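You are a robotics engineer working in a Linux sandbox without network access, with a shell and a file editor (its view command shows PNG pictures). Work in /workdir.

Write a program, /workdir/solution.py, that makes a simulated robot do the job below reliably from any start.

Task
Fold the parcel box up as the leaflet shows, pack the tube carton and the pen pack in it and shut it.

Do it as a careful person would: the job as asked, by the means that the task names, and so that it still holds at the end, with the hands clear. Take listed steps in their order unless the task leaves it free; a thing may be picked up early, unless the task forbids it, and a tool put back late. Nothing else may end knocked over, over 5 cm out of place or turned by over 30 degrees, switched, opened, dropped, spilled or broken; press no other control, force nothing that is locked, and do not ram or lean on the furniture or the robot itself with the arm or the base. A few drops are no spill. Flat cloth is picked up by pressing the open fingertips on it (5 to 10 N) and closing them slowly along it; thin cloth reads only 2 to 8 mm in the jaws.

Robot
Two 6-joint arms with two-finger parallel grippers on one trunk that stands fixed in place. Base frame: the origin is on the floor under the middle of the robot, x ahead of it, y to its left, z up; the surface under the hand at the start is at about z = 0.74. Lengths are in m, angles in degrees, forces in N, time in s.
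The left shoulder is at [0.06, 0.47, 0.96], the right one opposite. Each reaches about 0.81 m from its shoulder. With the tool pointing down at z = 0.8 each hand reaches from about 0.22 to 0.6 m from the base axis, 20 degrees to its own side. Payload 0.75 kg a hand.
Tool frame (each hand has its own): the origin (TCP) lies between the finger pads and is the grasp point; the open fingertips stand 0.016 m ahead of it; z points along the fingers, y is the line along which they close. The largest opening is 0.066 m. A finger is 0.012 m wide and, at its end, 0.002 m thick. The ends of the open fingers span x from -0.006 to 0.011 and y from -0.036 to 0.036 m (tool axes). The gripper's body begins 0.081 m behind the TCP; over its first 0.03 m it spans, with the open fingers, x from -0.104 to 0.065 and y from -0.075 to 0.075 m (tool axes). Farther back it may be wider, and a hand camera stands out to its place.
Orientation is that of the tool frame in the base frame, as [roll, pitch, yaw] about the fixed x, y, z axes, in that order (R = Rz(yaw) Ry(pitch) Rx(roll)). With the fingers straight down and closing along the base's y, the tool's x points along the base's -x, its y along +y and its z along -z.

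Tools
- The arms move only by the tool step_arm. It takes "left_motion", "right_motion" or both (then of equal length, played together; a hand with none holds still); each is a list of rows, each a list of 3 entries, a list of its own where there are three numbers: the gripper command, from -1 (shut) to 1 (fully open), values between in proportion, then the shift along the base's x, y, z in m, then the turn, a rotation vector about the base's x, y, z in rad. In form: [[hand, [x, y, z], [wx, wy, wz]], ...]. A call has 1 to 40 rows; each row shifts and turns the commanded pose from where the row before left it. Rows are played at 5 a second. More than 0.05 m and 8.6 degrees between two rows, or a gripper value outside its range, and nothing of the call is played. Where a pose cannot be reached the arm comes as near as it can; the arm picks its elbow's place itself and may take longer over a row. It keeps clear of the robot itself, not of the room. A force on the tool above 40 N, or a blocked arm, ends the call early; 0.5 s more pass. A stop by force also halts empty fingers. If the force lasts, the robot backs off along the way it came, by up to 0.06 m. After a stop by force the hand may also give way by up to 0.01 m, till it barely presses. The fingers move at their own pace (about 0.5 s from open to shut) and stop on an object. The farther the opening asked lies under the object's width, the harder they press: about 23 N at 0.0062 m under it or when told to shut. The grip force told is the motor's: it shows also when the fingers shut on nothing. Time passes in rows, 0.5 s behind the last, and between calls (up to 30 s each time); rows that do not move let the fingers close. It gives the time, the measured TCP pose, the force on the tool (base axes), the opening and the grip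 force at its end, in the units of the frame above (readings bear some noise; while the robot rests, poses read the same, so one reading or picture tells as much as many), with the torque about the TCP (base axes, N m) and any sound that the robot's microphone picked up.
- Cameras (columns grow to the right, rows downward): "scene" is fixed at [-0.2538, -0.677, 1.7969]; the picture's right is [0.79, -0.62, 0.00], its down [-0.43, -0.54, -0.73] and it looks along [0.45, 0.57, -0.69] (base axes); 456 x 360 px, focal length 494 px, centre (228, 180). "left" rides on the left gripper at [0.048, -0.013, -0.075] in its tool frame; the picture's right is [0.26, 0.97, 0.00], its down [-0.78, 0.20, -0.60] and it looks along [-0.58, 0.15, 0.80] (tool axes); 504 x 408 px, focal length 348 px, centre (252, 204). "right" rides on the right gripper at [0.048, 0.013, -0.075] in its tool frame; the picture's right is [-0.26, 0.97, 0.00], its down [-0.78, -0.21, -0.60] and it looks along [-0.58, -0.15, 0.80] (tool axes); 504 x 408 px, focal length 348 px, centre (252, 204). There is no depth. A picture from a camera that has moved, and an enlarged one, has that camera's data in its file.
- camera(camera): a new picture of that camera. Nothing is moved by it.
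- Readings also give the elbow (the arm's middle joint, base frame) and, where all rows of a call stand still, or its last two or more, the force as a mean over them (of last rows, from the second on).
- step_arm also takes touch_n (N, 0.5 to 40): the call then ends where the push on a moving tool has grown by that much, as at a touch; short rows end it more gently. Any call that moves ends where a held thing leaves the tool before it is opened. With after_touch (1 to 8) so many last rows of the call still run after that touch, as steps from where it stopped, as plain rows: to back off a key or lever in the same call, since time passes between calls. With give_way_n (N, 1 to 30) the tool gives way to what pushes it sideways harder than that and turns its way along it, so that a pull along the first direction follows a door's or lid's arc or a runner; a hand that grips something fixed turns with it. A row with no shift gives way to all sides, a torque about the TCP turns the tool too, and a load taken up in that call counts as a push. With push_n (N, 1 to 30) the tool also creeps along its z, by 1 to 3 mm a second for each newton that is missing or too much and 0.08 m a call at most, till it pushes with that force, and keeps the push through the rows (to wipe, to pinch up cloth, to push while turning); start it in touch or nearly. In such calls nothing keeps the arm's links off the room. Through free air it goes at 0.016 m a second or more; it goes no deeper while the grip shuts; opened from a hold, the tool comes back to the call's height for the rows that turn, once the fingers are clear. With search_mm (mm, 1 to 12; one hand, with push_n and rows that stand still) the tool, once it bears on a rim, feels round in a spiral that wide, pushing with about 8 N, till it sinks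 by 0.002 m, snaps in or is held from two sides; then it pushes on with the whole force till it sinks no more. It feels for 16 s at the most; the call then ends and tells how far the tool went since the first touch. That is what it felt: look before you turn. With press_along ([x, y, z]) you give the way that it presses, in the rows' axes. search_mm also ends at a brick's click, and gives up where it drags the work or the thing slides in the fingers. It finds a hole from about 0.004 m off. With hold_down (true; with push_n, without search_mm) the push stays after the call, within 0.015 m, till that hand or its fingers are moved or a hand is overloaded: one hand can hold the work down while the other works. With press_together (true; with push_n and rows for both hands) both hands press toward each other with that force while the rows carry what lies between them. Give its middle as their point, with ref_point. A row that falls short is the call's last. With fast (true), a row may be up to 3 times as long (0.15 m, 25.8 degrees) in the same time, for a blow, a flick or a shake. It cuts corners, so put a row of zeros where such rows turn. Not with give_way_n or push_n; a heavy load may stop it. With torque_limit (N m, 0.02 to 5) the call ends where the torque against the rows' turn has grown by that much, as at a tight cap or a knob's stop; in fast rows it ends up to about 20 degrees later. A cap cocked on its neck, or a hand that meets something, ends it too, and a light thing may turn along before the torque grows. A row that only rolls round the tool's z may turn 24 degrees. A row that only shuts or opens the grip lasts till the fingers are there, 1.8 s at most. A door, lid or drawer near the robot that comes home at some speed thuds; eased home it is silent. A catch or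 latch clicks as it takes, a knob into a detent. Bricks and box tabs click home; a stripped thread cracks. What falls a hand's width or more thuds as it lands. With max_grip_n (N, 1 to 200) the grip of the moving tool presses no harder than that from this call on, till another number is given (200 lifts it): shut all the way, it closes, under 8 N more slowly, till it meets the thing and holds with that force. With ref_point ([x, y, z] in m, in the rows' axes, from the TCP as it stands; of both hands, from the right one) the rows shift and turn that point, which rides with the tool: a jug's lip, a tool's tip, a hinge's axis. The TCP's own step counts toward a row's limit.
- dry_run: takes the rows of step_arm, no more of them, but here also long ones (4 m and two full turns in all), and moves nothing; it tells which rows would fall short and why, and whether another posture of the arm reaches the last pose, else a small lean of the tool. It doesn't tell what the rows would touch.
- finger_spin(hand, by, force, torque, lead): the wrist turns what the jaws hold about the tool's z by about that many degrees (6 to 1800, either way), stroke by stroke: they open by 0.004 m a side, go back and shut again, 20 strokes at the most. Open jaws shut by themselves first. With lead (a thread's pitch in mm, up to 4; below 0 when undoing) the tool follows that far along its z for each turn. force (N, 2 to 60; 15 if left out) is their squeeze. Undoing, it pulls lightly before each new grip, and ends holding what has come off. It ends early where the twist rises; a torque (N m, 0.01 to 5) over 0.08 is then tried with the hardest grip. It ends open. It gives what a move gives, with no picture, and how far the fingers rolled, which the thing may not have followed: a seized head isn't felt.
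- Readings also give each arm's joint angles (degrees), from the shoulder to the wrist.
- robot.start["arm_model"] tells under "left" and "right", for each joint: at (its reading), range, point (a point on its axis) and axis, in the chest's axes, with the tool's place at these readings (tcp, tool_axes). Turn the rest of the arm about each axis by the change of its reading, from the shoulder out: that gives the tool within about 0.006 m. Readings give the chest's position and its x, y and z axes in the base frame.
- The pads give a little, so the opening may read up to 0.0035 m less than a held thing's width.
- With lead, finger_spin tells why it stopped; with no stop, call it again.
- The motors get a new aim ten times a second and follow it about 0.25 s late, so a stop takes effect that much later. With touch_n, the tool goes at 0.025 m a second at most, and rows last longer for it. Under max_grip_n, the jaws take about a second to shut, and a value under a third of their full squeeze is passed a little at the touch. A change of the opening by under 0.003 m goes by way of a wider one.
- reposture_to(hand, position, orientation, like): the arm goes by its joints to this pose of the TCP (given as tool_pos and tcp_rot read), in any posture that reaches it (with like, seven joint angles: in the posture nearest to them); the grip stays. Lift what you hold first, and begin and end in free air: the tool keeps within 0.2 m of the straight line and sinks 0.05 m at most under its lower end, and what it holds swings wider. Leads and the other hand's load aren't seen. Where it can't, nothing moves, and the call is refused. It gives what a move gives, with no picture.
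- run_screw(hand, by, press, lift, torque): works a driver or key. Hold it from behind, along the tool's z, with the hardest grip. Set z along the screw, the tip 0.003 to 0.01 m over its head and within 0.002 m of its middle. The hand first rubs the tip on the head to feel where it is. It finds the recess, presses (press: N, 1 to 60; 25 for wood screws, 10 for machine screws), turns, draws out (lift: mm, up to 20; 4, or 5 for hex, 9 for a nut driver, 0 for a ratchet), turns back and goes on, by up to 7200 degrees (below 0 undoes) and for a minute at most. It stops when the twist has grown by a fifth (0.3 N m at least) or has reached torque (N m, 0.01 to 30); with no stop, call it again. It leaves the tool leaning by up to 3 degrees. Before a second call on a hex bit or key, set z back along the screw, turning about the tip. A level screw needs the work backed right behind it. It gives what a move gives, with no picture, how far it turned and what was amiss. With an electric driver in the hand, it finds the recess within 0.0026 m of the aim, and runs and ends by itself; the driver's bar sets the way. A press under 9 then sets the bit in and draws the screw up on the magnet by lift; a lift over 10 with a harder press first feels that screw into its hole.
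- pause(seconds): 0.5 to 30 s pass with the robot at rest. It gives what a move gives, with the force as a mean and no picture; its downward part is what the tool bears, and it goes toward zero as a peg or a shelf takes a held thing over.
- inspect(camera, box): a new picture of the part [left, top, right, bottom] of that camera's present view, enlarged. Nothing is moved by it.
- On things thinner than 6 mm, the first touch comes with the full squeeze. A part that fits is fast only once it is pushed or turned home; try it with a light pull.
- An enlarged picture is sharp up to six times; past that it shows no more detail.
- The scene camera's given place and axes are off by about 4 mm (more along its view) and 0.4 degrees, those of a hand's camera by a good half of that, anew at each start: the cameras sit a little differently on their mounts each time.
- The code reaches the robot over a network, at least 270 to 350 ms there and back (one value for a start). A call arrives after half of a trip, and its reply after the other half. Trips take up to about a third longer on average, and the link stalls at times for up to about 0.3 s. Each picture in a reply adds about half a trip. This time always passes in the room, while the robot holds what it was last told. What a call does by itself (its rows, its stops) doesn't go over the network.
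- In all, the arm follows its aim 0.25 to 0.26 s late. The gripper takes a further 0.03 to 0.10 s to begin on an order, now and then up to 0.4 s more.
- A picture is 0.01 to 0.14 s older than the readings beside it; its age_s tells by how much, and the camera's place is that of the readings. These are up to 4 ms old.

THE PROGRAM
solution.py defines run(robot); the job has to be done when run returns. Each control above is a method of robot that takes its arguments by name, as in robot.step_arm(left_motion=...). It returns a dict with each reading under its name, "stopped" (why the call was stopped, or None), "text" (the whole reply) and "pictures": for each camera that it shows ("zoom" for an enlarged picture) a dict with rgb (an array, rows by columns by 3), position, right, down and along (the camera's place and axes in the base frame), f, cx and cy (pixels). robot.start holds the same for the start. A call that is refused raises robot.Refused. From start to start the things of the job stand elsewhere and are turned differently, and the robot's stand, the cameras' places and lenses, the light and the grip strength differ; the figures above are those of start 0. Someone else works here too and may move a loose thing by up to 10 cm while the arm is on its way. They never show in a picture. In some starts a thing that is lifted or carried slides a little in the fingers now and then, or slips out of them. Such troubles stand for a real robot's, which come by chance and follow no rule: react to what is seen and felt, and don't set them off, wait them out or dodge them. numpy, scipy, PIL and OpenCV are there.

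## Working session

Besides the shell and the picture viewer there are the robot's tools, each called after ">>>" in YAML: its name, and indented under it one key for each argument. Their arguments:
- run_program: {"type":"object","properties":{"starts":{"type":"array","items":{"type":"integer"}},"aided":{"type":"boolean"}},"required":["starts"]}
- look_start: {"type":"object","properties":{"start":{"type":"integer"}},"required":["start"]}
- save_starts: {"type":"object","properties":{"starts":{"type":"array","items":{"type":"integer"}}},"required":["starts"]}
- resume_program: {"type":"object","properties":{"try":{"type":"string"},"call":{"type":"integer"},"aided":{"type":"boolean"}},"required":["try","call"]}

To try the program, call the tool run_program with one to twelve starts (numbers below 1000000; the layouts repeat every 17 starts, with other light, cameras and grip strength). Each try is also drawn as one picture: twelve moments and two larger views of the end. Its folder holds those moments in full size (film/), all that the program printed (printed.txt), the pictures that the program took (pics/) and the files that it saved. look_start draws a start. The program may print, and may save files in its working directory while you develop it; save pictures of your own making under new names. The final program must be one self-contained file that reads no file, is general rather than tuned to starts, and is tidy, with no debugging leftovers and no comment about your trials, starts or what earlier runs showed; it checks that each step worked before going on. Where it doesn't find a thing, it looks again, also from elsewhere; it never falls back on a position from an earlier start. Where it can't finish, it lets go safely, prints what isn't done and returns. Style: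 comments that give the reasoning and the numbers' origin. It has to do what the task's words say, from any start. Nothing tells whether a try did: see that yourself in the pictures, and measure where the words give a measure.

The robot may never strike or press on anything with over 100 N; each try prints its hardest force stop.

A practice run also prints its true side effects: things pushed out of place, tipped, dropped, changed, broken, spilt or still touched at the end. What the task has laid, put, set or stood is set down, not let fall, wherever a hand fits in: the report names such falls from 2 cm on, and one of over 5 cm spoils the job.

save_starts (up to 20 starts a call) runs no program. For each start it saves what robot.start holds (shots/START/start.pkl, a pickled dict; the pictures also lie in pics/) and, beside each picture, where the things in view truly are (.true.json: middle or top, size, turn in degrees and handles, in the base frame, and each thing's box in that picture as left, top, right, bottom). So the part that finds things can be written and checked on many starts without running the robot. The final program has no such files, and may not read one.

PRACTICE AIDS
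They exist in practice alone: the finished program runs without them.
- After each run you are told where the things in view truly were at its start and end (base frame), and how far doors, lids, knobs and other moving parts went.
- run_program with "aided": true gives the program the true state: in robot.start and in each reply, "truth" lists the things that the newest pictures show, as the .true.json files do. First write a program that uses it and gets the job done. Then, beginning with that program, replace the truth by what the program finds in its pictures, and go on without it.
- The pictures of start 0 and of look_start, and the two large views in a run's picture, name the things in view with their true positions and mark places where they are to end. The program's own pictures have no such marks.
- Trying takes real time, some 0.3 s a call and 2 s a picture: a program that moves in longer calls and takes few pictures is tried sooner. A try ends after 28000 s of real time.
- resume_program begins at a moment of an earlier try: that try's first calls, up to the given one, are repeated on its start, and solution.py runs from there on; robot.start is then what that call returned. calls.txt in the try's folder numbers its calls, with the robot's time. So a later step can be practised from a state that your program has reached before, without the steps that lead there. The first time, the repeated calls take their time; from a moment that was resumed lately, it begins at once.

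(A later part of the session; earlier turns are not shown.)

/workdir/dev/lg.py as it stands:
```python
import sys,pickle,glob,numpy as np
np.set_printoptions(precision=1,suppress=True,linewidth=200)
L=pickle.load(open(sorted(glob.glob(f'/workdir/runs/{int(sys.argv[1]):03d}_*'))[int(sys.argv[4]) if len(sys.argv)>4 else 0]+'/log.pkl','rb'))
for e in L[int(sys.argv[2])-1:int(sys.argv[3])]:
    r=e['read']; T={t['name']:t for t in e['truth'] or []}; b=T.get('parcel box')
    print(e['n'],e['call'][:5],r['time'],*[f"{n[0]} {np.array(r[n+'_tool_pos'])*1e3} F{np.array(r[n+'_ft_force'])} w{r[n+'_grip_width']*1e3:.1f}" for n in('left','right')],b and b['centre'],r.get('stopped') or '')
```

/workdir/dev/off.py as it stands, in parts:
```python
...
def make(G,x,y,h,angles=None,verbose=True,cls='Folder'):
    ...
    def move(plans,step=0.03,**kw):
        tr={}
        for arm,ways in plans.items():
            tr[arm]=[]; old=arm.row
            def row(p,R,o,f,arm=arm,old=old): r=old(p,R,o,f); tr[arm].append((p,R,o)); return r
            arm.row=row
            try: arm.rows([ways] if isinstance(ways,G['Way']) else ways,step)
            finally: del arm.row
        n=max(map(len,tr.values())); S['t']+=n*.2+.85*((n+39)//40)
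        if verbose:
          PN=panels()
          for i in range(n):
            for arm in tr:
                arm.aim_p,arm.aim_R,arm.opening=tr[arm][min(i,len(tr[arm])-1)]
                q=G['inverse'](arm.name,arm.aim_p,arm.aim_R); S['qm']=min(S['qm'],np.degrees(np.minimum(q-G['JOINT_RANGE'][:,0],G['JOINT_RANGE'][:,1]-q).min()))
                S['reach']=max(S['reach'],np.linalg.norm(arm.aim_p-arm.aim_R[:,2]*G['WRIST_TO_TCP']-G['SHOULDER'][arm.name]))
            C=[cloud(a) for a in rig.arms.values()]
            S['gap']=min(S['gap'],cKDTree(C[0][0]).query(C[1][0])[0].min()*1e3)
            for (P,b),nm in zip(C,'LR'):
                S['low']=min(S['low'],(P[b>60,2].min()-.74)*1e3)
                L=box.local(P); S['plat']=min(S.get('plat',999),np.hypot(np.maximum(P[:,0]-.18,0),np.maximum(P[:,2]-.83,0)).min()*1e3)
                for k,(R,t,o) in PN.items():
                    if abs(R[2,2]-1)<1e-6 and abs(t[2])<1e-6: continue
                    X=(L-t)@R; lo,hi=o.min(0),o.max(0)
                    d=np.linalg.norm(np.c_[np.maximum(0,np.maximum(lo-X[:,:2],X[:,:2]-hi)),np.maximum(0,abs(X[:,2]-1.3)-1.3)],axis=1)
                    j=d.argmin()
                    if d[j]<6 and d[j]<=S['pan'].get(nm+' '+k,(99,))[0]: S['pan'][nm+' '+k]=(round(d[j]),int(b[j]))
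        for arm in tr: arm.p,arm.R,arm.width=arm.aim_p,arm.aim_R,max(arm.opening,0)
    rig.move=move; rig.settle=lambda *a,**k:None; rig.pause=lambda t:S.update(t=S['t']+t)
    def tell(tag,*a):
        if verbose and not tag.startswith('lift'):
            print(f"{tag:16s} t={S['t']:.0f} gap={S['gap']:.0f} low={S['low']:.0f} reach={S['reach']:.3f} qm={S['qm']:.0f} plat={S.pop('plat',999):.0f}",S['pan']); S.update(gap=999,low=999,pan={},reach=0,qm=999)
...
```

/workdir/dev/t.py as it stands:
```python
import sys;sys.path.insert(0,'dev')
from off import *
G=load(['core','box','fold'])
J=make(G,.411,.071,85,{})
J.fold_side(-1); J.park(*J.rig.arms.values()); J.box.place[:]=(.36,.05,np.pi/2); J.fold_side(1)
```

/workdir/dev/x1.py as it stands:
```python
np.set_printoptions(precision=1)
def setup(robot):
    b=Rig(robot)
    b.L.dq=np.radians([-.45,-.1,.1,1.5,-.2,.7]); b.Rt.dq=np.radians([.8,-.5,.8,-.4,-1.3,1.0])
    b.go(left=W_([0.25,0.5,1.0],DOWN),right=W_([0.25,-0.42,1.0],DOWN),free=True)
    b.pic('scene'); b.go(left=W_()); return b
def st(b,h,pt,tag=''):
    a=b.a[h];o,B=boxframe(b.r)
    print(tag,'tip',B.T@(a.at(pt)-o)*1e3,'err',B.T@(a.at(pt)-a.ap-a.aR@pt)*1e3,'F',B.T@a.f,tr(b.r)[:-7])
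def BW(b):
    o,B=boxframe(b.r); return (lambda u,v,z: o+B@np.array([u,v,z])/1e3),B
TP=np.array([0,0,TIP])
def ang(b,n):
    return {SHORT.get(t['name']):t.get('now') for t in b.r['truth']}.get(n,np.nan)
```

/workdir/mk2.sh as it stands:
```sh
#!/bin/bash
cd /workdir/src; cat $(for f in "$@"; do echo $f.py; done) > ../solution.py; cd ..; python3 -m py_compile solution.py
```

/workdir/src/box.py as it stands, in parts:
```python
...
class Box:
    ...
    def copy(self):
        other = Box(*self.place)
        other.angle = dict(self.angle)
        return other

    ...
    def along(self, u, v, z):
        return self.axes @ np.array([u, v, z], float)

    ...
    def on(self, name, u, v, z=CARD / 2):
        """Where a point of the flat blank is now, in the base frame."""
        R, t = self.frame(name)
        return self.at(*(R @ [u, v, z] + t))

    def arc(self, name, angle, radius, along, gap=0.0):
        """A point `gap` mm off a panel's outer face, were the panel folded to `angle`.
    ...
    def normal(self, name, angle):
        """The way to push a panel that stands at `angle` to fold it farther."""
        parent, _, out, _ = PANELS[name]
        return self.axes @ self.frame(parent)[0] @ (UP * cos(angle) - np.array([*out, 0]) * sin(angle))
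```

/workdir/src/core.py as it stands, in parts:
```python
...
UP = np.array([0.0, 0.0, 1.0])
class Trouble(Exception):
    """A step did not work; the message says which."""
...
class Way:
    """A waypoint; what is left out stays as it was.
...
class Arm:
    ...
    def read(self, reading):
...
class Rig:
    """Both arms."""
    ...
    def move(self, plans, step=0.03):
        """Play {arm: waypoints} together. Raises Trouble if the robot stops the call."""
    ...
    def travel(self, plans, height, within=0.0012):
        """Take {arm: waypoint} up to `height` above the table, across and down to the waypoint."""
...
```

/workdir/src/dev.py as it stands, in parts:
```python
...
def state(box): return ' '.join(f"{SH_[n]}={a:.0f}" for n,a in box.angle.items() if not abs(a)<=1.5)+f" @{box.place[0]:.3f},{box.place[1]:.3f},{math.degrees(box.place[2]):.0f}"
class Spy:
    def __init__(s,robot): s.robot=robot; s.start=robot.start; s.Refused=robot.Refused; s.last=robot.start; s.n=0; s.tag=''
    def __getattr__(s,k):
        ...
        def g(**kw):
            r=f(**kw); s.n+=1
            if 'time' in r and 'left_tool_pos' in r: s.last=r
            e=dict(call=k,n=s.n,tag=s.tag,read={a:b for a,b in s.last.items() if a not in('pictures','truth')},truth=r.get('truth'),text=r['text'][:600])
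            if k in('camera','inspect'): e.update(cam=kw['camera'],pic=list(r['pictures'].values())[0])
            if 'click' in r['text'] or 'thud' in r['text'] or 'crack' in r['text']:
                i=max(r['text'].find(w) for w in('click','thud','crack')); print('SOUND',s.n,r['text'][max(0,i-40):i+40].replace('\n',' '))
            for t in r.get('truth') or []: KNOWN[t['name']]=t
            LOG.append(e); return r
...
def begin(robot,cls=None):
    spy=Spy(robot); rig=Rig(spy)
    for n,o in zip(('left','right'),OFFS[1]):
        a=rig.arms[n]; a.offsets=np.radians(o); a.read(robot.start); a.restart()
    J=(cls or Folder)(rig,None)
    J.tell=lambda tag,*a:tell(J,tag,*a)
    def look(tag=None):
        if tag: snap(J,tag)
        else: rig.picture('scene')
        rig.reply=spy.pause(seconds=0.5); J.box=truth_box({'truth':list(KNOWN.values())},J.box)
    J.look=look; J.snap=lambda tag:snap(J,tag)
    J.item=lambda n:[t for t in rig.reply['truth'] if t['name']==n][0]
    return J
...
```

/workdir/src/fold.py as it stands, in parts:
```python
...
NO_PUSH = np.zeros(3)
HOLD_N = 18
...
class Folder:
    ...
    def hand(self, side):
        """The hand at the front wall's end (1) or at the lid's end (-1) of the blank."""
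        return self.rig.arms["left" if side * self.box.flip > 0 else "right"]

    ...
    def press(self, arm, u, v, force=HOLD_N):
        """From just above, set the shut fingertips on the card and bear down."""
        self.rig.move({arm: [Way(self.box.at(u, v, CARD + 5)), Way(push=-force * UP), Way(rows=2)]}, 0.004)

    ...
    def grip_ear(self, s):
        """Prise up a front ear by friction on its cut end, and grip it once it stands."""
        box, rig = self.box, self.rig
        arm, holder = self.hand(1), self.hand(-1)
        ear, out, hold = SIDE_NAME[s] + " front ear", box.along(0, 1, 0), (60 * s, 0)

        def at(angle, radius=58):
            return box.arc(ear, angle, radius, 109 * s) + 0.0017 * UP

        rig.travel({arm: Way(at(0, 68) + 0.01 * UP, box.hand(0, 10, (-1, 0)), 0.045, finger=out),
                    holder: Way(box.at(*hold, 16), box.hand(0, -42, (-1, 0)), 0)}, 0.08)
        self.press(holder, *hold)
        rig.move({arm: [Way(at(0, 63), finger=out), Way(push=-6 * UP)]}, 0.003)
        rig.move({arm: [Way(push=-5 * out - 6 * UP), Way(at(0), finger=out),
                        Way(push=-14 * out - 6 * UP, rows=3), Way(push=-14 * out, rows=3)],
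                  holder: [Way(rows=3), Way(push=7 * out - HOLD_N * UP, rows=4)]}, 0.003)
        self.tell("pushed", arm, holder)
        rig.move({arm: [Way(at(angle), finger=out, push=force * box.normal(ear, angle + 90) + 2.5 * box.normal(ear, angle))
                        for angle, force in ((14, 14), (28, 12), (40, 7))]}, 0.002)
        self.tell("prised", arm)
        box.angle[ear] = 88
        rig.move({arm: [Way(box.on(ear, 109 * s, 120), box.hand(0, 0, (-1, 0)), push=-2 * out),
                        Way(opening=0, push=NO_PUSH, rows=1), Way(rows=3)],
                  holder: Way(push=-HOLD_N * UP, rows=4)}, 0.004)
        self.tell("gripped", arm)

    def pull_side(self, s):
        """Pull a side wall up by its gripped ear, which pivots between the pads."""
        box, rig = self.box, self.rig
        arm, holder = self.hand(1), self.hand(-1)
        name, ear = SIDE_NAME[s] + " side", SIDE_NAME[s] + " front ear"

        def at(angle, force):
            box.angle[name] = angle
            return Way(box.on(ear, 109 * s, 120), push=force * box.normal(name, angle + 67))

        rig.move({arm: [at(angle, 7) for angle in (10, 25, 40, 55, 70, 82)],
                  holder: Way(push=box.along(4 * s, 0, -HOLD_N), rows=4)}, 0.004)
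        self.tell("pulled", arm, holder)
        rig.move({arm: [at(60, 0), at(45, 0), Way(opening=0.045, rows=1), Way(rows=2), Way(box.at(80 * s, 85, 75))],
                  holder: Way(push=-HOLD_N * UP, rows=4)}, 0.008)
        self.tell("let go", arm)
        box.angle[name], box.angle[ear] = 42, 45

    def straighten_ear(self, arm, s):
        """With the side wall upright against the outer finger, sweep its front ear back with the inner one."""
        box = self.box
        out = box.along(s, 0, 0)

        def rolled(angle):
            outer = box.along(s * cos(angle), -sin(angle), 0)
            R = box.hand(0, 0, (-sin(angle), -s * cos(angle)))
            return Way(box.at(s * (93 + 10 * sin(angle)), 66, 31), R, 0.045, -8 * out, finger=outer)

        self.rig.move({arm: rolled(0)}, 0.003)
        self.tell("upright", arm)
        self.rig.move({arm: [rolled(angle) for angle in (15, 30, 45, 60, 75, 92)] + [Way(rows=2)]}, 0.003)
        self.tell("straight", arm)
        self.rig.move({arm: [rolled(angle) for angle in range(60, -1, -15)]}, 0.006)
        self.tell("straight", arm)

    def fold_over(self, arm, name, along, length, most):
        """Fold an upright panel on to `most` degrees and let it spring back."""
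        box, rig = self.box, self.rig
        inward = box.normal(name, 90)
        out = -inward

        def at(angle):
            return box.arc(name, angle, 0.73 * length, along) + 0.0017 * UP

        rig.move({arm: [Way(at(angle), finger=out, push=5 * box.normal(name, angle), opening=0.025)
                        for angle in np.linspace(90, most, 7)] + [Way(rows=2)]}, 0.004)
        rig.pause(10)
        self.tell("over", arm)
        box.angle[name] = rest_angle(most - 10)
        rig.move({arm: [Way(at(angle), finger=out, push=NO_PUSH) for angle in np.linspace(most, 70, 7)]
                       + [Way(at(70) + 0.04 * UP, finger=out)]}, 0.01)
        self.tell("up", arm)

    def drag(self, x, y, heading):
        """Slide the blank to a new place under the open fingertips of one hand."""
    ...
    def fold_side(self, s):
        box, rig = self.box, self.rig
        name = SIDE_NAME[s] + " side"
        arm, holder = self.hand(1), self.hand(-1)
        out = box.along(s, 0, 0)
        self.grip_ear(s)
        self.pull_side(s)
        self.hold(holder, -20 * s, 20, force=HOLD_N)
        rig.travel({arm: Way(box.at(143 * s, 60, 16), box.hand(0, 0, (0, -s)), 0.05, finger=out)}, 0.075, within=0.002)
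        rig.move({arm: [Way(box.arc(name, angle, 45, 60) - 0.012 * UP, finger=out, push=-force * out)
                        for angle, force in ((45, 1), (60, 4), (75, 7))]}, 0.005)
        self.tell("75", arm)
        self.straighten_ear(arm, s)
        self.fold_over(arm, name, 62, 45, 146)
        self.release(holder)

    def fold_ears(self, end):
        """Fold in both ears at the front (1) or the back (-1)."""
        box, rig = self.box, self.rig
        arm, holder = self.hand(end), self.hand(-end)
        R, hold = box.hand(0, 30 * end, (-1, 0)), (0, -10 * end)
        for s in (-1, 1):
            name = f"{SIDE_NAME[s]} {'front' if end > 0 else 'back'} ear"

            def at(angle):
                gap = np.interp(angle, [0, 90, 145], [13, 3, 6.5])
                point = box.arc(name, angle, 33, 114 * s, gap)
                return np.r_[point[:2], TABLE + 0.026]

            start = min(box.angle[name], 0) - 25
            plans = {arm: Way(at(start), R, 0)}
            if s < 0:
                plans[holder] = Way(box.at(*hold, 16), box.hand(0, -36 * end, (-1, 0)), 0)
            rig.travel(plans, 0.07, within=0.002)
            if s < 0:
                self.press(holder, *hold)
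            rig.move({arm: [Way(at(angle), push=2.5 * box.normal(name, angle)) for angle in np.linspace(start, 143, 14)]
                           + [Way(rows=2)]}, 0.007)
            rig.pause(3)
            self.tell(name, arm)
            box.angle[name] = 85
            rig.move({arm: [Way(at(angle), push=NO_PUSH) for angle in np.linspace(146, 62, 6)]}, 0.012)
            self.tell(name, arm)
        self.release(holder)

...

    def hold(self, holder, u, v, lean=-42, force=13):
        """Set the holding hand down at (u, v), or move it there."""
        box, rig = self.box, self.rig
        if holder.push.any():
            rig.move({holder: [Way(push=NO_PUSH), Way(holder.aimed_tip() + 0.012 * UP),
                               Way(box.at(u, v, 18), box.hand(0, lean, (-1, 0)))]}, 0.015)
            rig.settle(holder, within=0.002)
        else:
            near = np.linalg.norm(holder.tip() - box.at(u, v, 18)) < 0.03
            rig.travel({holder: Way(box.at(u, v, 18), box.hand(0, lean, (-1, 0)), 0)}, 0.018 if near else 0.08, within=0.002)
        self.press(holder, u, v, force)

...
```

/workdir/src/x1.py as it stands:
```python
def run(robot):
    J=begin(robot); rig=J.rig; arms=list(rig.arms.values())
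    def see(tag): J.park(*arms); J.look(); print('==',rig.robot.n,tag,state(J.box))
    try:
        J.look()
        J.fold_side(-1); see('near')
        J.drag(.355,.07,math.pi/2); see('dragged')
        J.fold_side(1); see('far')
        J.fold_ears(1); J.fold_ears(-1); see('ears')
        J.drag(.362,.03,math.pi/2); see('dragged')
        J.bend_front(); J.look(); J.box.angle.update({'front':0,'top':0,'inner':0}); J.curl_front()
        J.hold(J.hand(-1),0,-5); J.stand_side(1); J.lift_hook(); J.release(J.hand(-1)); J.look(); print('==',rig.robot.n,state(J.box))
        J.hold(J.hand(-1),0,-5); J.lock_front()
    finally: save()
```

```bash
cd /workdir; python3 - <<'E'
s=open('src/fold.py').read()
s=s.replace('box.along(0, 1, 0), (60 * s, 0)','box.along(0, 1, 0), (58 * s, -25)')
s=s.replace("""                    holder: Way(box.at(*hold, 16), box.hand(0, -42, (-1, 0)), 0)}, 0.08)
        self.press(holder, *hold)
        rig.move({arm: [Way(at(0, 63)""","""                    holder: Way(box.at(*hold, 16), box.hand(0, -42, (s, 0)), 0)}, 0.08)
        self.press(holder, *hold)
        rig.move({arm: [Way(at(0, 63)""")
s=s.replace("self.hold(holder, -20 * s, 20, force=HOLD_N)","self.hold(holder, -30 * s, 0, force=HOLD_N, camera=s)")
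s=s.replace("def hold(self, holder, u, v, lean=-42, force=13):","def hold(self, holder, u, v, lean=-42, force=13, camera=-1):")
s=s.replace("Way(box.at(u, v, 18), box.hand(0, lean, (-1, 0)))]}, 0.015)","Way(box.at(u, v, 18), box.hand(0, lean, (camera, 0)))]}, 0.015)")
s=s.replace("Way(box.at(u, v, 18), box.hand(0, lean, (-1, 0)), 0)}, 0.018","Way(box.at(u, v, 18), box.hand(0, lean, (camera, 0)), 0)}, 0.018")
open('src/fold.py','w').write(s)
E
python3 dev/t.py; ./mk2.sh core box fold dev x1
```

```text
pushed           t=14 gap=86 low=24 reach=0.472 qm=21 plat=65 {}
prised           t=19 gap=74 low=24 reach=0.359 qm=43 plat=66 {}
gripped          t=22 gap=33 low=24 reach=0.472 qm=21 plat=73 {'L near front ear': (0, 0)}
pulled           t=27 gap=32 low=24 reach=0.472 qm=21 plat=76 {'L near side': (0, 0), 'L near front ear': (0, 0)}
let go           t=30 gap=32 low=24 reach=0.472 qm=21 plat=98 {'L near front ear': (0, 0)}
75               t=45 gap=30 low=24 reach=0.542 qm=10 plat=43 {'L near side': (0, 0)}
upright          t=46 gap=31 low=24 reach=0.436 qm=36 plat=86 {}
straight         t=51 gap=18 low=24 reach=0.434 qm=37 plat=73 {'L near front ear': (0, 20)}
straight         t=56 gap=18 low=24 reach=0.436 qm=36 plat=73 {'L near front ear': (0, 0)}
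over             t=70 gap=26 low=24 reach=0.451 qm=33 plat=86 {}
up               t=73 gap=26 low=24 reach=0.451 qm=33 plat=75 {'L near side': (0, 0)}Traceback (most recent call last):
  File "/workdir/dev/t.py", line 5, in <module>
    J.fold_side(-1); J.park(*J.rig.arms.values()); J.box.place[:]=(.36,.05,np.pi/2); J.fold_side(1)
                                                                                     ~~~~~~~~~~~^^^
  File "<string>", line 573, in fold_side
  File "<string>", line 482, in grip_ear
  File "<string>", line 314, in travel
  File "/workdir/dev/off.py", line 39, in move
    try: arm.rows([ways] if isinstance(ways,G['Way']) else ways,step)
         ~~~~~~~~^^^^^^^^^^^^^^^^^^^^^^^^^^^^^^^^^^^^^^^^^^^^^^^^^^^^
  File "<string>", line 218, in rows
  File "/workdir/dev/off.py", line 37, in row
    def row(p,R,o,f,arm=arm,old=old): r=old(p,R,o,f); tr[arm].append((p,R,o)); return r
                                        ~~~^^^^^^^^^
  File "<string>", line 179, in row
Trouble: the right hand cannot reach [0.418 0.014 0.811]
```

```bash
cd /workdir; python3 - <<'E'
s=open('src/fold.py').read()
s=s.replace('(58 * s, -25)','(46 if s > 0 else -58, -25)').replace("box.hand(0, -42, (s, 0))","box.hand(0, -42, (-1, 0))")
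s=s.replace(", force=HOLD_N, camera=s)",", force=HOLD_N)").replace(", camera=-1):","):").replace("(camera, 0)","(-1, 0)")
open('src/fold.py','w').write(s)
E
python3 dev/t.py | tail -11; ./mk2.sh core box fold dev x1
```

```text
pushed           t=97 gap=44 low=24 reach=0.543 qm=10 plat=100 {}
prised           t=103 gap=74 low=24 reach=0.497 qm=25 plat=160 {}
gripped          t=106 gap=34 low=24 reach=0.533 qm=18 plat=160 {'L far front ear': (0, 0)}
pulled           t=110 gap=32 low=24 reach=0.531 qm=18 plat=160 {'L far side': (0, 0), 'L far front ear': (0, 0)}
let go           t=113 gap=32 low=24 reach=0.511 qm=18 plat=160 {'L far front ear': (0, 0)}
75               t=127 gap=40 low=24 reach=0.556 qm=15 plat=84 {'L far side': (0, 0)}
upright          t=129 gap=44 low=24 reach=0.522 qm=23 plat=84 {}
straight         t=133 gap=42 low=24 reach=0.523 qm=22 plat=84 {'L far front ear': (0, 20)}
straight         t=138 gap=42 low=24 reach=0.521 qm=23 plat=84 {'L far front ear': (0, 0)}
over             t=152 gap=36 low=24 reach=0.523 qm=23 plat=84 {}
up               t=155 gap=36 low=24 reach=0.535 qm=21 plat=84 {'L far side': (0, 0)}
```

>>> resume_program:
  try: "026_start1"
  call: 22
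  aided: true

```text
start 1: the program crashed; ended at 390 s after 111 calls; force stops 0; side effects: post box is still touched; post box right side is still touched; picture: runs/046_start1/film.png
truly, at the start (base frame, m): parcel box middle [0.424, 0.027, 0.741], turned 172.0 degrees; tube carton middle [0.349, 0.321, 0.749], turned -64.0 degrees; parcel box inside top [0.424, 0.025, 0.743], turned 172.0 degrees; pen pack middle [0.441, -0.358, 0.749], turned 44.0 degrees; parcel box right front ear middle [0.326, 0.148, 0.741], turned to -0.0 degrees (shut 90.0, open 0.0); parcel box inner wall middle [0.445, 0.181, 0.741], turned to 0.0 degrees (shut 90.0, open 0.0); parcel box wall top middle [0.442, 0.156, 0.741], turned to -0.0 degrees (shut 90.0, open 0.0); parcel box front wall middle [0.438, 0.13, 0.741], turned to -0.0 degrees (shut 90.0, open 0.0); parcel box right lid wing middle [0.294, -0.164, 0.741], turned to 0.0 degrees (shut 90.0, open 0.0); parcel box lid middle [0.398, -0.175, 0.741], turned to 0.0 degrees (shut 90.0, open 0.0); parcel box back wall middle [0.411, -0.077, 0.741], turned to -0.0 degrees (shut 90.0, open 0.0); parcel box left front ear middle [0.552, 0.117, 0.741], turned to -0.0 degrees (shut 90.0, open 0.0); parcel box lid flap middle [0.385, -0.269, 0.741], turned to 0.0 degrees (shut 90.0, open 0.0); parcel box left lid wing middle [0.501, -0.191, 0.741], turned to 0.0 degrees (shut 90.0, open 0.0); parcel box left side middle [0.538, 0.012, 0.741], turned to 0.0 degrees (shut 90.0, open 0.0); parcel box left back ear middle [0.524, -0.091, 0.741], turned to 0.0 degrees (shut 90.0, open 0.0)
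truly, at the end (base frame, m): parcel box middle [0.368, 0.042, 0.741], turned 179.0 degrees; tube carton middle [0.401, 0.518, 0.749], turned 1.0 degrees; parcel box inside top [0.368, 0.04, 0.743], turned 179.0 degrees; pen pack middle [0.441, -0.358, 0.749], turned 44.0 degrees; parcel box right side middle [0.254, 0.044, 0.741], turned to -0.0 degrees (shut 90.0, open 0.0); parcel box inner wall middle [0.371, 0.197, 0.742], turned to -0.0 degrees (shut 90.0, open 0.0); parcel box wall top middle [0.37, 0.172, 0.742], turned to -0.1 degrees (shut 90.0, open 0.0); parcel box front wall middle [0.37, 0.146, 0.742], turned to 0.1 degrees (shut 90.0, open 0.0); parcel box right front ear middle [0.256, 0.15, 0.75], turned to 16.6 degrees (shut 90.0, open 0.0); parcel box back wall middle [0.366, -0.062, 0.741], turned to 0.0 degrees (shut 90.0, open 0.0); parcel box left front ear middle [0.484, 0.142, 0.758], turned to 33.6 degrees (shut 90.0, open 0.0); parcel box right lid wing middle [0.26, -0.162, 0.742], turned to 0.1 degrees (shut 90.0, open 0.0); parcel box left side middle [0.482, 0.04, 0.742], turned to 0.7 degrees (shut 90.0, open 0.0); parcel box lid middle [0.364, -0.161, 0.742], turned to -0.0 degrees (shut 90.0, open 0.0); parcel box left back ear middle [0.48, -0.064, 0.742], turned to 0.9 degrees (shut 90.0, open 0.0); parcel box left lid wing middle [0.468, -0.166, 0.742], turned to 0.2 degrees (shut 90.0, open 0.0)
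truly, parts that move: parcel box right front ear turns from 90 (shut) to 0 (open) degrees: -0 at the start, -0 to 40.2 on the way, 16.6 at the end; parcel box inner wall turns from 90 (shut) to 0 (open) degrees: 0 at the start, 0 to 0 on the way, -0 at the end; parcel box wall top turns from 90 (shut) to 0 (open) degrees: -0 at the start, -0.1 to -0 on the way, -0.1 at the end; parcel box front wall turns from 90 (shut) to 0 (open) degrees: -0 at the start, -0 to 1 on the way, 0.1 at the end; parcel box right lid wing turns from 90 (shut) to 0 (open) degrees: 0 at the start, 0 to 0.2 on the way, 0.1 at the end; parcel box lid turns from 90 (shut) to 0 (open) degrees: 0 at the start, -0.3 to 0 on the way, -0 at the end; parcel box back wall turns from 90 (shut) to 0 (open) degrees: -0 at the start, -0 to 0.3 on the way, 0 at the end; parcel box left front ear turns from 90 (shut) to 0 (open) degrees: -0 at the start, -0 to 84.1 on the way, 33.6 at the end
3,88 l [41.1 54.6 26.3] F[ 3.4 -3.2 -1.5] w45.8
58 straight FFE=43 NFE=17 @0.370,0.073,88 l [73.4 78.4 28. ] F[-3.3  2.4  1.3] w45.8
59 straight FFE=43 NFE=17 @0.370,0.073,88 l [40.7 54.6 28.8] F[-3.7  3.2  0.1] w45.8
61 over FFE=43 NFE=17 @0.370,0.073,88 l [30.4 61.9 14.5] F[ 2.2 -1.3 -1.7] w24.8
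62 up FFE=43 NFE=17 @0.370,0.074,88 l [81.2 63.9 72.4] F[ 0.1 -0.6 -1.5] w24.8
== 67 far FFE=43 NFE=17 @0.370,0.073,88
73 near front ear FFE=43 NFE=17 @0.370,0.073,88 l [-116.    58.8   23.5] F[-0.5  0.4  0.7] w0.0
74 near front ear FFE=43 NFE=17 @0.370,0.073,88 l [-116.4  103.    27. ] F[ 1.8 -1.  -2.3] w0.0
78 far front ear FFE=33 NFE=17 @0.370,0.074,88 l [114.7  53.   25.2] F[-1.9  1.   0.3] w0.0
79 far front ear FFE=33 NFE=17 @0.370,0.074,88 l [117.   99.7  24.8] F[ 3.2 -1.3 -1.3] w0.0
87 near back ear FFE=33 NFE=17 @0.370,0.073,88 r [-114.5  -58.2   23.3] F[-0.3 -1.5  1. ] w0.0
88 near back ear FFE=33 NFE=17 @0.370,0.073,88 r [-113.1 -102.2   25.8] F[ 1.2  2.8 -1.7] w0.0
94 far back ear FFE=33 NFE=17 @0.370,0.073,88 r [111.  -53.9  28.4] F[-2.7 -1.5  1.3] w0.0
95 far back ear FFE=33 NFE=17 @0.370,0.073,88 r [ 115.6 -101.5   28.4] F[ 3.9  2.8 -2. ] w0.0
== 100 ears FFE=33 NFE=17 @0.371,0.073,88
105 on FFE=33 NFE=17 @0.371,0.073,88 l [ 2.  38.7  5.2] F[-2.   2.5 12.8] w59.8
106 dragged FFE=34 NFE=17 @0.366,0.037,89 l [ 0.7 36.7  5.5] F[-0.3  3.2 14.6] w58.9
== 110 dragged FFE=34 NFE=17 @0.366,0.037,89
Traceback (most recent call last):
  File "solution.py", line 837, in run
    J.bend_front(); J.look(); J.box.angle.update({'front':0,'top':0,'inner':0}); J.curl_front()
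    ~~~~~~~~~~~~^^
  File "solution.py", line 619, in bend_front
    rig.travel({holder: Way(grip, box.hand(0, -15, (0, -1)), 0.05),
    ~~~~~~~~~~^^^^^^^^^^^^^^^^^^^^^^^^^^^^^^^^^^^^^^^^^^^^^^^^^^^^^
  File "solution.py", line 315, in travel
    self.settle(*plans, within=within)
    ~~~~~~~~~~~^^^^^^^^^^^^^^^^^^^^^^^
  File "solution.py", line 288, in settle
    raise Trouble(f"the {arm.name} hand met something on its way")
<run_path>.Trouble: the right hand met something on its way
```

```bash
cd /workdir; head -24 runs/046_start1/printed.txt | cut -c1-220; python3 dev/lg.py 46 8 14;  python3 dev/lg.py 46 44 50
```

```text
9 pushed  @0.411,0.072,85 l [-108.4  112.5    5.7] F[-4.3 15.7  2.5] w47.3 r [-56.7 -27.6   5.5] F[ -2.1 -11.4  23.6] w0.0
10 prised NFE=40 @0.411,0.072,85 l [-108.3  100.6   43.5] F[-0.7  6.5  3.1] w46.2
11 gripped NFE=17 @0.416,0.068,87 l [-112.8   87.6   41.3] F[-2.6  1.   0.8] w0.0
12 pulled NFE=17 @0.415,0.068,87 l [-49.   91.3  17.8] F[-2.2  2.4  1. ] w0.0 r [-56.  -25.2   5.3] F[ 2.1 -7.4 24.3] w0.0
13 let go NFE=17 @0.416,0.068,87 l [-81.8  92.5  72.7] F[ 2.2 -1.4 -2.2] w44.9
17 75 NFE=17 @0.416,0.069,87 l [-65.7  72.3  34.4] F[-1.3  2.4  0.7] w50.1
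18 upright NFE=17 @0.416,0.069,87 l [-55.7  78.7  32.4] F[-1.7  1.8 -0.2] w46.1
19 straight NFE=17 @0.416,0.070,87 l [-89.   97.6  34.8] F[ 2.3 -3.  -2.2] w46.1
20 straight NFE=17 @0.416,0.070,87 l [-56.8  77.4  34.7] F[-1.7  1.9  0. ] w46.1
22 over NFE=17 @0.416,0.070,87 l [-48.6  70.3  17.3] F[0.1 0.6 1.1] w24.6
23 up NFE=17 @0.416,0.070,87 l [-92.5  67.2  70.5] F[ 0.7  0.  -2.4] w24.6
== 28 near NFE=17 @0.415,0.069,87
31 on NFE=17 @0.415,0.069,87 l [ 0.9 41.1  4.8] F[-0.1  1.5 17.5] w59.6
32 dragged NFE=17 @0.365,0.071,-268 l [-4.4 41.9  5.4] F[ 4.6 -4.   5.6] w59.3
== 37 dragged NFE=17 @0.365,0.071,-268
44 pushed NFE=17 @0.365,0.071,-269 l [107.1 114.5   6.1] F[-2.7 16.6  0.5] w47.1 r [ 45.8 -24.2   5.5] F[ -2.4 -12.9  24.6] w0.0
45 prised FFE=46 NFE=17 @0.366,0.071,-270 l [107.7  98.8  48.8] F[1.2 5.  2. ] w45.3
46 gripped FFE=84 NFE=17 @0.369,0.072,88 l [109.4  85.6  60.8] F[-2.5  4.2 17.4] w1.6
48 pulled FFE=43 NFE=17 @0.369,0.072,88 l [38.9 78.  29.9] F[ 1.2 -0.4 -0.5] w0.0 r [ 46.3 -23.3   5.5] F[-1.3  2.6 12.9] w0.0
49 let go FFE=43 NFE=17 @0.369,0.072,88 l [76.9 85.4 86.9] F[ 0.4 -1.  -2. ] w44.8
56 75 FFE=43 NFE=17 @0.370,0.073,88 l [52.5 49.5 26.4] F[ 3.8 -2.4 -1.8] w49.9
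57 upright FFE=43 NFE=17 @0.370,0.073,88 l [41.1 54.6 26.3] F[ 3.4 -3.2 -1.5] w45.8
58 straight FFE=43 NFE=17 @0.370,0.073,88 l [73.4 78.4 28. ] F[-3.3  2.4  1.3] w45.8
59 straight FFE=43 NFE=17 @0.370,0.073,88 l [40.7 54.6 28.8] F[-3.7  3.2  0.1] w45.8
8 step_ 71.6 l [315.1 203.  761.4] F[-2.1  5.2 14.6] w45.9 r [355.8  38.3 757.5] F[-0.2  0.  19.2] w0.0 [0.411, 0.071, 0.741] 
9 step_ 74.4 l [313.7 195.9 761.5] F[-2.9 16.   2.5] w47.3 r [355.9  38.5 757.5] F[ -3.1 -11.2  23.6] w0.0 [0.411, 0.072, 0.741] 
10 step_ 79.9 l [312.3 183.9 799.4] F[-0.1  6.5  3.1] w46.2 r [356.   38.6 757.5] F[ -3.5 -11.7  23. ] w0.0 [0.411, 0.072, 0.741] 
11 step_ 82.8 l [307.2 160.9 797. ] F[-2.5  1.1  0.8] w0.0 r [361.5  34.6 757.2] F[ 0.2 -3.1 23.7] w0.0 [0.416, 0.068, 0.741] 
12 step_ 87.1 l [370.3 161.5 773.4] F[-2.1  2.5  1. ] w0.0 r [361.4  34.8 757.3] F[ 1.7 -7.5 24.3] w0.0 [0.415, 0.068, 0.741] 
13 step_ 90.9 l [338.2 164.  828.4] F[ 2.1 -1.5 -2.2] w44.9 r [361.5  35.1 757.2] F[-0.8 -6.  25.3] w0.0 [0.416, 0.068, 0.741] 
14 step_ 94.4 l [337.4 164.6 828.3] F[ 1.5 -2.2 -1.7] w44.9 r [444.8  53.9 770.4] F[-2.9 -3.8  1.3] w0.0 [0.416, 0.069, 0.741] 
44 step_ 191.4 l [470.4 190.  762. ] F[-3.  16.6  0.5] w47.1 r [416.   34.4 757.2] F[ -2.2 -12.9  24.6] w0.0 [0.365, 0.071, 0.741] 
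45 step_ 196.8 l [473.7 172.5 804.8] F[1.2 5.  2. ] w45.3 r [417.3  34.2 757.1] F[ -2.  -11.4  23.7] w0.0 [0.366, 0.071, 0.741] 
46 step_ 199.7 l [480.2 153.7 816.4] F[-2.4  4.3 17.4] w1.6 r [419.3  33.6 757. ] F[-2.3 -5.3 24.2] w0.0 [0.369, 0.072, 0.741] 
47 step_ 201.5 l [449.4 141.1 806. ] F[-1.2  0.7 -0.7] w0.0 r [419.2  34.  757.3] F[-0.5 -2.6  5.4] w0.0 [0.369, 0.072, 0.741] stopped in row 5 (left hand): the held thing left the tool; the commanded pose is now the measured one
48 step_ 204.7 l [410.  148.4 785.5] F[ 1.2 -0.4 -0.5] w0.0 r [419.2  33.9 757.2] F[-1.2  2.6 12.9] w0.0 [0.369, 0.072, 0.741] 
49 step_ 208.4 l [447.8 154.5 842.5] F[ 0.4 -1.  -2. ] w44.8 r [419.2  33.7 757.3] F[ 0.9  1.  14.7] w0.0 [0.369, 0.072, 0.741] 
50 step_ 211.7 l [448.7 154.2 844.4] F[ 0.7  0.2 -1.9] w44.8 r [341.   61.8 779.7] F[ 2.8  3.6 -3.2] w0.0 [0.369, 0.072, 0.741] 
```

```bash
cd /workdir; python3 - <<'E'
s=open('src/fold.py').read()
old=s[s.index("        rig.move({arm: [Way(at(angle), finger=out, push=force * box.normal(ear, angle + 90)"):s.index("    def pull_side")]
new='''        rig.move({arm: [Way(at(angle), finger=out, push=force * box.normal(ear, angle + 90) + 2.5 * box.normal(ear, angle))
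                        for angle, force in ((14, 14), (28, 13), (40, 11), (50, 8))]}, 0.002)
        self.tell("prised", arm)
        rig.move({arm: [Way(at(50, 66), finger=out, push=NO_PUSH), Way(box.at(109 * s, 146, 30), finger=out),
                        Way(box.at(109 * s, 146, 7), finger=out)], holder: Way(push=-HOLD_N * UP, rows=4)}, 0.008)
        self.tell("rest", arm)
        box.angle[ear] = 88
        rig.move({arm: [Way(box.at(109 * s, 130, 9), finger=out)]
                       + [Way(at(angle) - 0.018 * UP, finger=out, push=-2 * out) for angle in (40, 55)]
                       + [Way(box.on(ear, 109 * s, 119), box.hand(0, 0, (-1, 0)))]}, 0.005)
        self.tell("centred", arm)
        rig.move({arm: [Way(opening=0, push=NO_PUSH, rows=1), Way(rows=3)]})
        self.tell("gripped", arm)
        if arm.width < 0.001:
            raise Trouble("the ear is not in the jaws")

'''
s=s.replace(old,new).replace("box.on(ear, 109 * s, 120)","box.on(ear, 109 * s, 119)")
open('src/fold.py','w').write(s)
s=open('src/x1.py').read()
s=s.replace("print('==',rig.robot.n,tag,state(J.box))","print('==',rig.robot.n,tag,state(J.box)); assert J.box.angle['near side']>60 and (tag in('near','dragged') or J.box.angle['far side']>60)")
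open('src/x1.py','w').write(s)
E
./mk2.sh core box fold dev x1
```

```text
(no output)
```

>>> resume_program:
  try: "026_start1"
  call: 22
  aided: true

```text
start 1: the program crashed; ended at 283 s after 73 calls; force stops 0; side effects: none; picture: runs/047_start1/film.png
truly, at the start (base frame, m): parcel box middle [0.424, 0.027, 0.741], turned 172.0 degrees; tube carton middle [0.349, 0.321, 0.749], turned -64.0 degrees; parcel box inside top [0.424, 0.025, 0.743], turned 172.0 degrees; pen pack middle [0.441, -0.358, 0.749], turned 44.0 degrees; parcel box right front ear middle [0.326, 0.148, 0.741], turned to -0.0 degrees (shut 90.0, open 0.0); parcel box inner wall middle [0.445, 0.181, 0.741], turned to 0.0 degrees (shut 90.0, open 0.0); parcel box wall top middle [0.442, 0.156, 0.741], turned to -0.0 degrees (shut 90.0, open 0.0); parcel box front wall middle [0.438, 0.13, 0.741], turned to -0.0 degrees (shut 90.0, open 0.0); parcel box right lid wing middle [0.294, -0.164, 0.741], turned to 0.0 degrees (shut 90.0, open 0.0); parcel box lid middle [0.398, -0.175, 0.741], turned to 0.0 degrees (shut 90.0, open 0.0); parcel box back wall middle [0.411, -0.077, 0.741], turned to -0.0 degrees (shut 90.0, open 0.0); parcel box left front ear middle [0.552, 0.117, 0.741], turned to -0.0 degrees (shut 90.0, open 0.0); parcel box lid flap middle [0.385, -0.269, 0.741], turned to 0.0 degrees (shut 90.0, open 0.0); parcel box left lid wing middle [0.501, -0.191, 0.741], turned to 0.0 degrees (shut 90.0, open 0.0); parcel box left side middle [0.538, 0.012, 0.741], turned to 0.0 degrees (shut 90.0, open 0.0); parcel box left back ear middle [0.524, -0.091, 0.741], turned to 0.0 degrees (shut 90.0, open 0.0)
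truly, at the end (base frame, m): parcel box middle [0.362, 0.075, 0.742], turned -178.0 degrees; tube carton middle [0.401, 0.518, 0.749], turned 1.0 degrees; parcel box inside top [0.362, 0.073, 0.743], turned -178.0 degrees; pen pack middle [0.441, -0.358, 0.749], turned 44.0 degrees; parcel box lid flap middle [0.371, -0.223, 0.741], turned to 0.0 degrees (shut 90.0, open 0.0); parcel box inner wall middle [0.357, 0.23, 0.742], turned to -0.0 degrees (shut 90.0, open 0.0); parcel box right front ear middle [0.264, 0.178, 0.764], turned to -4.9 degrees (shut 90.0, open 0.0); parcel box wall top middle [0.358, 0.205, 0.742], turned to 0.0 degrees (shut 90.0, open 0.0); parcel box right lid wing middle [0.264, -0.135, 0.742], turned to 0.1 degrees (shut 90.0, open 0.0); parcel box front wall middle [0.359, 0.179, 0.742], turned to 0.0 degrees (shut 90.0, open 0.0); parcel box lid middle [0.368, -0.129, 0.741], turned to 0.0 degrees (shut 90.0, open 0.0); parcel box left front ear middle [0.466, 0.177, 0.767], turned to 43.9 degrees (shut 90.0, open 0.0)
truly, parts that move: parcel box right front ear turns from 90 (shut) to 0 (open) degrees: -0 at the start, -38.8 to 90.3 on the way, -4.9 at the end; parcel box inner wall turns from 90 (shut) to 0 (open) degrees: 0 at the start, 0 to 0 on the way, -0 at the end; parcel box wall top turns from 90 (shut) to 0 (open) degrees: -0 at the start, -0 to -0 on the way, 0 at the end; parcel box front wall turns from 90 (shut) to 0 (open) degrees: -0 at the start, -0 to 0.1 on the way, 0 at the end; parcel box right lid wing turns from 90 (shut) to 0 (open) degrees: 0 at the start, 0 to 0.1 on the way, 0.1 at the end; parcel box lid turns from 90 (shut) to 0 (open) degrees: 0 at the start, -0.2 to 0 on the way, 0 at the end; parcel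 box back wall turns from 90 (shut) to 0 (open) degrees: -0 at the start, -0 to 0.2 on the way, -0 at the end; parcel box left front ear turns from 90 (shut) to 0 (open) degrees: -0 at the start, -0 to 90.4 on the way, 43.9 at the end
26 up NS=88 NFE=-5 NBE=-17 @0.413,0.075,85 l [-91.1  59.9  72.4] F[-0.1 -0.3 -2.7] w24.7
== 31 near NS=88 NFE=-5 NBE=-17 @0.411,0.073,85
36 on NS=88 NFE=-5 @0.411,0.073,85 l [-2.1 39.3  5.1] F[ 0.7  0.5 13.5] w59.3
37 dragged NS=88 NFE=-5 @0.364,0.072,89 l [-10.6  39.8   5.2] F[ 2.  -2.6  4.8] w59.8
== 42 dragged NS=88 NFE=-5 NBE=-17 @0.364,0.072,89
49 pushed NS=88 NFE=-5 @0.364,0.072,89 l [110.6 114.6   5.6] F[-1.6 14.1  0.8] w46.8 r [ 45.7 -22.4   5.1] F[ -4.5 -13.3  26.6] w0.0
50 prised FS=2 FFE=58 NS=88 NFE=-5 @0.366,0.073,88 l [107.1  89.   56.8] F[1.9 3.1 1.9] w44.9
51 rest FFE=26 NS=88 NFE=-5 @0.366,0.074,88 l [107.1 125.7  15.2] F[ 0.8 -0.4  1.6] w44.5
52 centred FFE=70 NS=88 NFE=-5 @0.366,0.074,88 l [105.5  76.8  43.6] F[-3.3  3.5  0.6] w44.6
53 gripped FFE=90 NS=88 NFE=-5 @0.366,0.074,88 l [106.1  78.8  43.4] F[-4.7  3.5  2.3] w1.7
54 pulled FS=39 FFE=88 NS=88 NFE=-5 @0.360,0.073,-268 l [73.5 80.5 39.1] F[ 3.9  1.  15.7] w1.8 r [ 45.6 -22.5   5.2] F[-5.9 -1.  22.8] w0.0
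55 let go FS=17 FFE=49 NS=88 NFE=-5 @0.360,0.073,-268 l [92.4 81.2 75.6] F[ 0.6 -0.7 -1.8] w45.2
62 75 FS=17 FFE=49 NS=88 NFE=-5 @0.361,0.074,-268 l [70.2 45.6 24. ] F[ 3.6 -3.4 -1.9] w49.9
63 upright FS=17 FFE=49 NS=88 NFE=-5 @0.361,0.074,-268 l [58.4 51.2 23.6] F[ 2.9 -4.  -2.2] w45.9
64 straight FS=17 FFE=48 NS=88 NFE=-5 @0.362,0.075,-268 l [92.5 69.4 26.7] F[-0.1 -0.5  1.2] w45.9
65 straight FS=17 FFE=44 NS=88 NFE=-5 @0.362,0.075,-268 l [59.2 49.1 28.9] F[-1.5  2.6  0.9] w45.9
67 over FS=17 FFE=44 NS=88 NFE=-5 @0.362,0.075,-268 l [49.2 57.7 16.7] F[ 1.4 -2.4 -0.5] w25.3
68 up FS=17 FFE=44 NS=88 NFE=-5 @0.362,0.075,-268 l [97.6 55.  70.6] F[ 0.3  0.9 -2. ] w25.3
== 73 far FS=17 FFE=44 NS=88 NFE=-5 NBE=-17 @0.362,0.075,-268
Traceback (most recent call last):
  File "solution.py", line 841, in run
    J.fold_side(1); see('far')
                    ~~~^^^^^^^
  File "solution.py", line 836, in see
    def see(tag): J.park(*arms); J.look(); print('==',rig.robot.n,tag,state(J.box)); assert J.box.angle['near side']>60 and (tag in('near','dragged') or J.box.angle['far side']>60)
                                                                                            ^^^^^^^^^^^^^^^^^^^^^^^^^^^^^^^^^^^^^^^^^^^^^^^^^^^^^^^^^^^^^^^^^^^^^^^^^^^^^^^^^^^^^^^^
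AssertionError
```

```bash
cd /workdir; head -14 runs/047_start1/printed.txt | cut -c1-220; python3 dev/lg.py 47 53 63 | cut -c1-150
```

```text
9 pushed  @0.411,0.071,85 l [-108.7  112.9    5.9] F[-4.5 18.6  7.7] w47.8 r [-57.6 -26.4   5.5] F[-1.7 -9.5 22.8] w0.0
10 prised NFE=54 @0.411,0.071,85 l [-108.4   91.3   53.3] F[-0.5  4.8  4. ] w45.9
11 rest NFE=24 @0.411,0.071,85 l [-110.5  125.3   11.5] F[-0.9 -0.7  1.1] w45.4
12 centred NFE=68 @0.411,0.071,85 l [-109.3   79.    42.9] F[-2.   2.2  0.7] w45.5
13 gripped NFE=90 @0.411,0.071,85 l [-109.2   79.    43. ] F[-2.6  1.4  1.9] w2.0
14 pulled NS=69 NFE=86 @0.416,0.066,82 l [-54.4  82.9  27.7] F[-1.5  1.3 13.2] w2.1 r [-57.9 -25.9   5.4] F[ 2.4 -3.8 23. ] w0.0
15 let go NS=32 NFE=50 @0.410,0.073,85 l [-80.5  85.6  72.1] F[ 1.9 -1.1 -1. ] w44.6
20 75 NS=80 NFE=50 @0.411,0.074,85 l [-73.2  57.9  33.4] F[-6.2  0.2 -1.9] w50.1
21 upright NS=91 NFE=50 @0.412,0.074,85 l [-68.1  60.4  33.7] F[-7.3 -0.6  1.8] w47.1
22 straight NS=95 NFE=-38 @0.412,0.075,85 l [-95.4  85.5  35. ] F[ 0.4 -3.5 -3. ] w46.7
23 straight NS=106 NFE=-5 @0.412,0.075,85 l [-59.1  68.   33.7] F[-4.8  3.6  2.4] w46.8
25 over NS=148 NFE=-39 NBE=-36 @0.413,0.075,85 l [-51.2  62.2  20.8] F[-5.9  5.4  7.7] w25.5
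26 up NS=88 NFE=-5 NBE=-17 @0.413,0.075,85 l [-91.1  59.9  72.4] F[-0.1 -0.3 -2.7] w24.7
== 31 near NS=88 NFE=-5 NBE=-17 @0.411,0.073,85
53 step_ 215.9 l [474.1 148.7 799. ] F[-4.6  3.7  2.3] w1.7 r [414.8  36.6 757. ] F[-2.5 -3.2 26.8] w0.0 [0.366, 0.074, 0.741] 
54 step_ 220.2 l [429.6 156.1 794.7] F[ 3.9  1.1 15.7] w1.8 r [410.9  39.1 756.9] F[-5.9 -1.2 22.8] w0.0 [0.36, 0.073, 0.741] 
55 step_ 223.9 l [448.7 156.8 831.2] F[ 0.6 -0.7 -1.8] w45.2 r [411.3  39.3 756.9] F[-4.2 -5.2 27.4] w0.0 [0.36, 0.073, 0.741] 
56 step_ 227.2 l [449.4 156.8 832.6] F[ 0.1 -0.3 -1.7] w45.2 r [337.9  60.7 768.1] F[ 2.   4.3 -2.6] w0.0 [0.361, 0.074, 0.741] 
57 step_ 230.0 l [450.  156.5 833.8] F[ 0.5  0.5 -1.8] w45.2 r [339.8  62.1 757.3] F[-3.6 -6.  24.1] w0.0 [0.361, 0.074, 0.741] 
58 step_ 234.4 l [485.4 134.1 774.4] F[ 0.2 -1.   1.3] w49.9 r [339.9  62.2 757.2] F[-3.7 -7.5 26.6] w0.0 [0.361, 0.074, 0.741] 
59 step_ 235.6 l [480.7 129.5 768.5] F[ 0.9 -1.1  1.2] w49.9 r [339.9  62.2 757.2] F[-3.5 -6.2 26.1] w0.0 [0.361, 0.074, 0.741] 
60 step_ 237.0 l [483.1 127.6 774.4] F[-0.8  1.5 -0.5] w49.9 r [340.   62.3 757.2] F[-2.2 -4.5 25. ] w0.0 [0.361, 0.074, 0.741] 
61 step_ 238.2 l [483.2 131.5 769.9] F[ 1.6 -0.6  0.2] w49.9 r [340.   62.3 757.2] F[-2.4 -3.5 24.8] w0.0 [0.361, 0.074, 0.741] 
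62 step_ 241.2 l [429.3 121.6 779.7] F[ 3.7 -3.3 -1.9] w49.9 r [340.   62.3 757.2] F[-1.5 -3.7 23.7] w0.0 [0.361, 0.074, 0.741] 
63 step_ 243.5 l [417.3 126.8 779.3] F[ 3.  -3.9 -2.2] w45.9 r [340.   62.4 757.2] F[-1.6 -3.9 24.3] w0.0 [0.361, 0.074, 0.741] 
```

```bash
cd /workdir
python3 - <<'E'
s=open('src/fold.py').read()
old=s[s.index("        def at(angle, force):\n            box.angle[name] = angle"):s.index("    def straighten_ear")]
new='''        def at(angle, force):
            box.angle[name] = angle
            return Way(box.on(ear, 109 * s, 119), box.hand(-0.8 * angle * s, 0, (-1, 0)), push=force * box.normal(name, angle + 30))

        rig.move({arm: [at(angle, 4) for angle in (15, 30, 45, 60)],
                  holder: Way(push=box.along(2 * s, 0, -HOLD_N), rows=4)}, 0.004)
        self.tell("pulled", arm, holder)
        rig.move({arm: [at(30, 0), Way(opening=0.045, rows=1), Way(rows=2), Way(box.at(80 * s, 85, 75))],
                  holder: Way(push=-HOLD_N * UP, rows=4)}, 0.008)
        self.tell("let go", arm)
        box.angle[name], box.angle[ear] = 25, 48

'''
s=s.replace(old,new)
s=s.replace('''"""Pull a side wall up by its gripped ear, which pivots between the pads."""''','''"""Tip a side wall up by its gripped ear, so that it keeps a bend."""''')
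old=s[s.index("        rig.travel({arm: Way(box.at(143 * s, 60, 16)"):s.index('        self.tell("75", arm)')]
new='''        rig.travel({arm: Way(box.at(144 * s, 60, 8), box.hand(8 * s, 0, (0, -s)), 0.06, finger=out)}, 0.075, within=0.002)
        rig.move({arm: [Way(box.arc(name, angle, 45, 60) - 0.012 * UP, finger=out, push=-force * out)
                        for angle, force in ((25, 2), (45, 5), (60, 7), (75, 7))]}, 0.005)
'''
s=s.replace(old,new)
s=s.replace('self.fold_over(arm, name, 62, 45, 146)','self.fold_over(arm, name, 62, 45, 150)')
s=s.replace('push=5 * box.normal(name, angle), opening=0.025','push=7 * box.normal(name, angle), opening=0.025')
s=s.replace("start = min(box.angle[name], 0) - 25","start = -42")
open('src/fold.py','w').write(s)
s=open('src/dev.py').read()
s=s.replace("            if k in('camera','inspect')","            if getattr(s,'rig',None): e['cmd']={a.name:(a.sent_p.copy(),a.sent_R.copy(),a.drag.copy(),a.push.copy()) for a in s.rig.arms.values()}\n            if k in('camera','inspect')")
s=s.replace("spy=Spy(robot); rig=Rig(spy)","spy=Spy(robot); rig=Rig(spy); spy.rig=rig")
s=s.replace("s.n=0; s.tag=''","s.n=0; s.tag=''; s.rig=None")
open('src/dev.py','w').write(s)
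E
python3 dev/t.py | grep -E "pulled|let go|75"; ./mk2.sh core box fold dev x1
```

```text
Traceback (most recent call last):
  File "/workdir/dev/t.py", line 5, in <module>
    J.fold_side(-1); J.park(*J.rig.arms.values()); J.box.place[:]=(.36,.05,np.pi/2); J.fold_side(1)
    ~~~~~~~~~~~^^^^
  File "<string>", line 580, in fold_side
  File "<string>", line 504, in grip_ear
Trouble: the ear is not in the jaws
```

```bash
cd /workdir; sed -i 's/for arm in tr: arm.p,arm.R,arm.width=arm.aim_p,arm.aim_R,max(arm.opening,0)/for arm in tr: arm.p,arm.R,arm.width=arm.aim_p,arm.aim_R,max(arm.opening,0.002)/' dev/off.py; python3 dev/t.py | grep -E "pulled|let go|75 "
```

```text
pulled           t=32 gap=32 low=24 reach=0.560 qm=7 plat=83 {'L near side': (3, 0), 'L near front ear': (0, 0)}
let go           t=36 gap=32 low=24 reach=0.545 qm=12 plat=98 {'L near front ear': (0, 0)}
75               t=51 gap=18 low=24 reach=0.542 qm=10 plat=31 {'L near side': (0, 0)}
up               t=80 gap=24 low=24 reach=0.452 qm=33 plat=75 {'L near side': (0, 0)}
pulled           t=122 gap=32 low=24 reach=0.519 qm=18 plat=95 {'L far side': (3, 0), 'L far front ear': (0, 0)}
let go           t=125 gap=32 low=24 reach=0.495 qm=18 plat=122 {'L far front ear': (0, 0)}
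75               t=141 gap=21 low=24 reach=0.576 qm=9 plat=84 {'L far side': (0, 0)}
```

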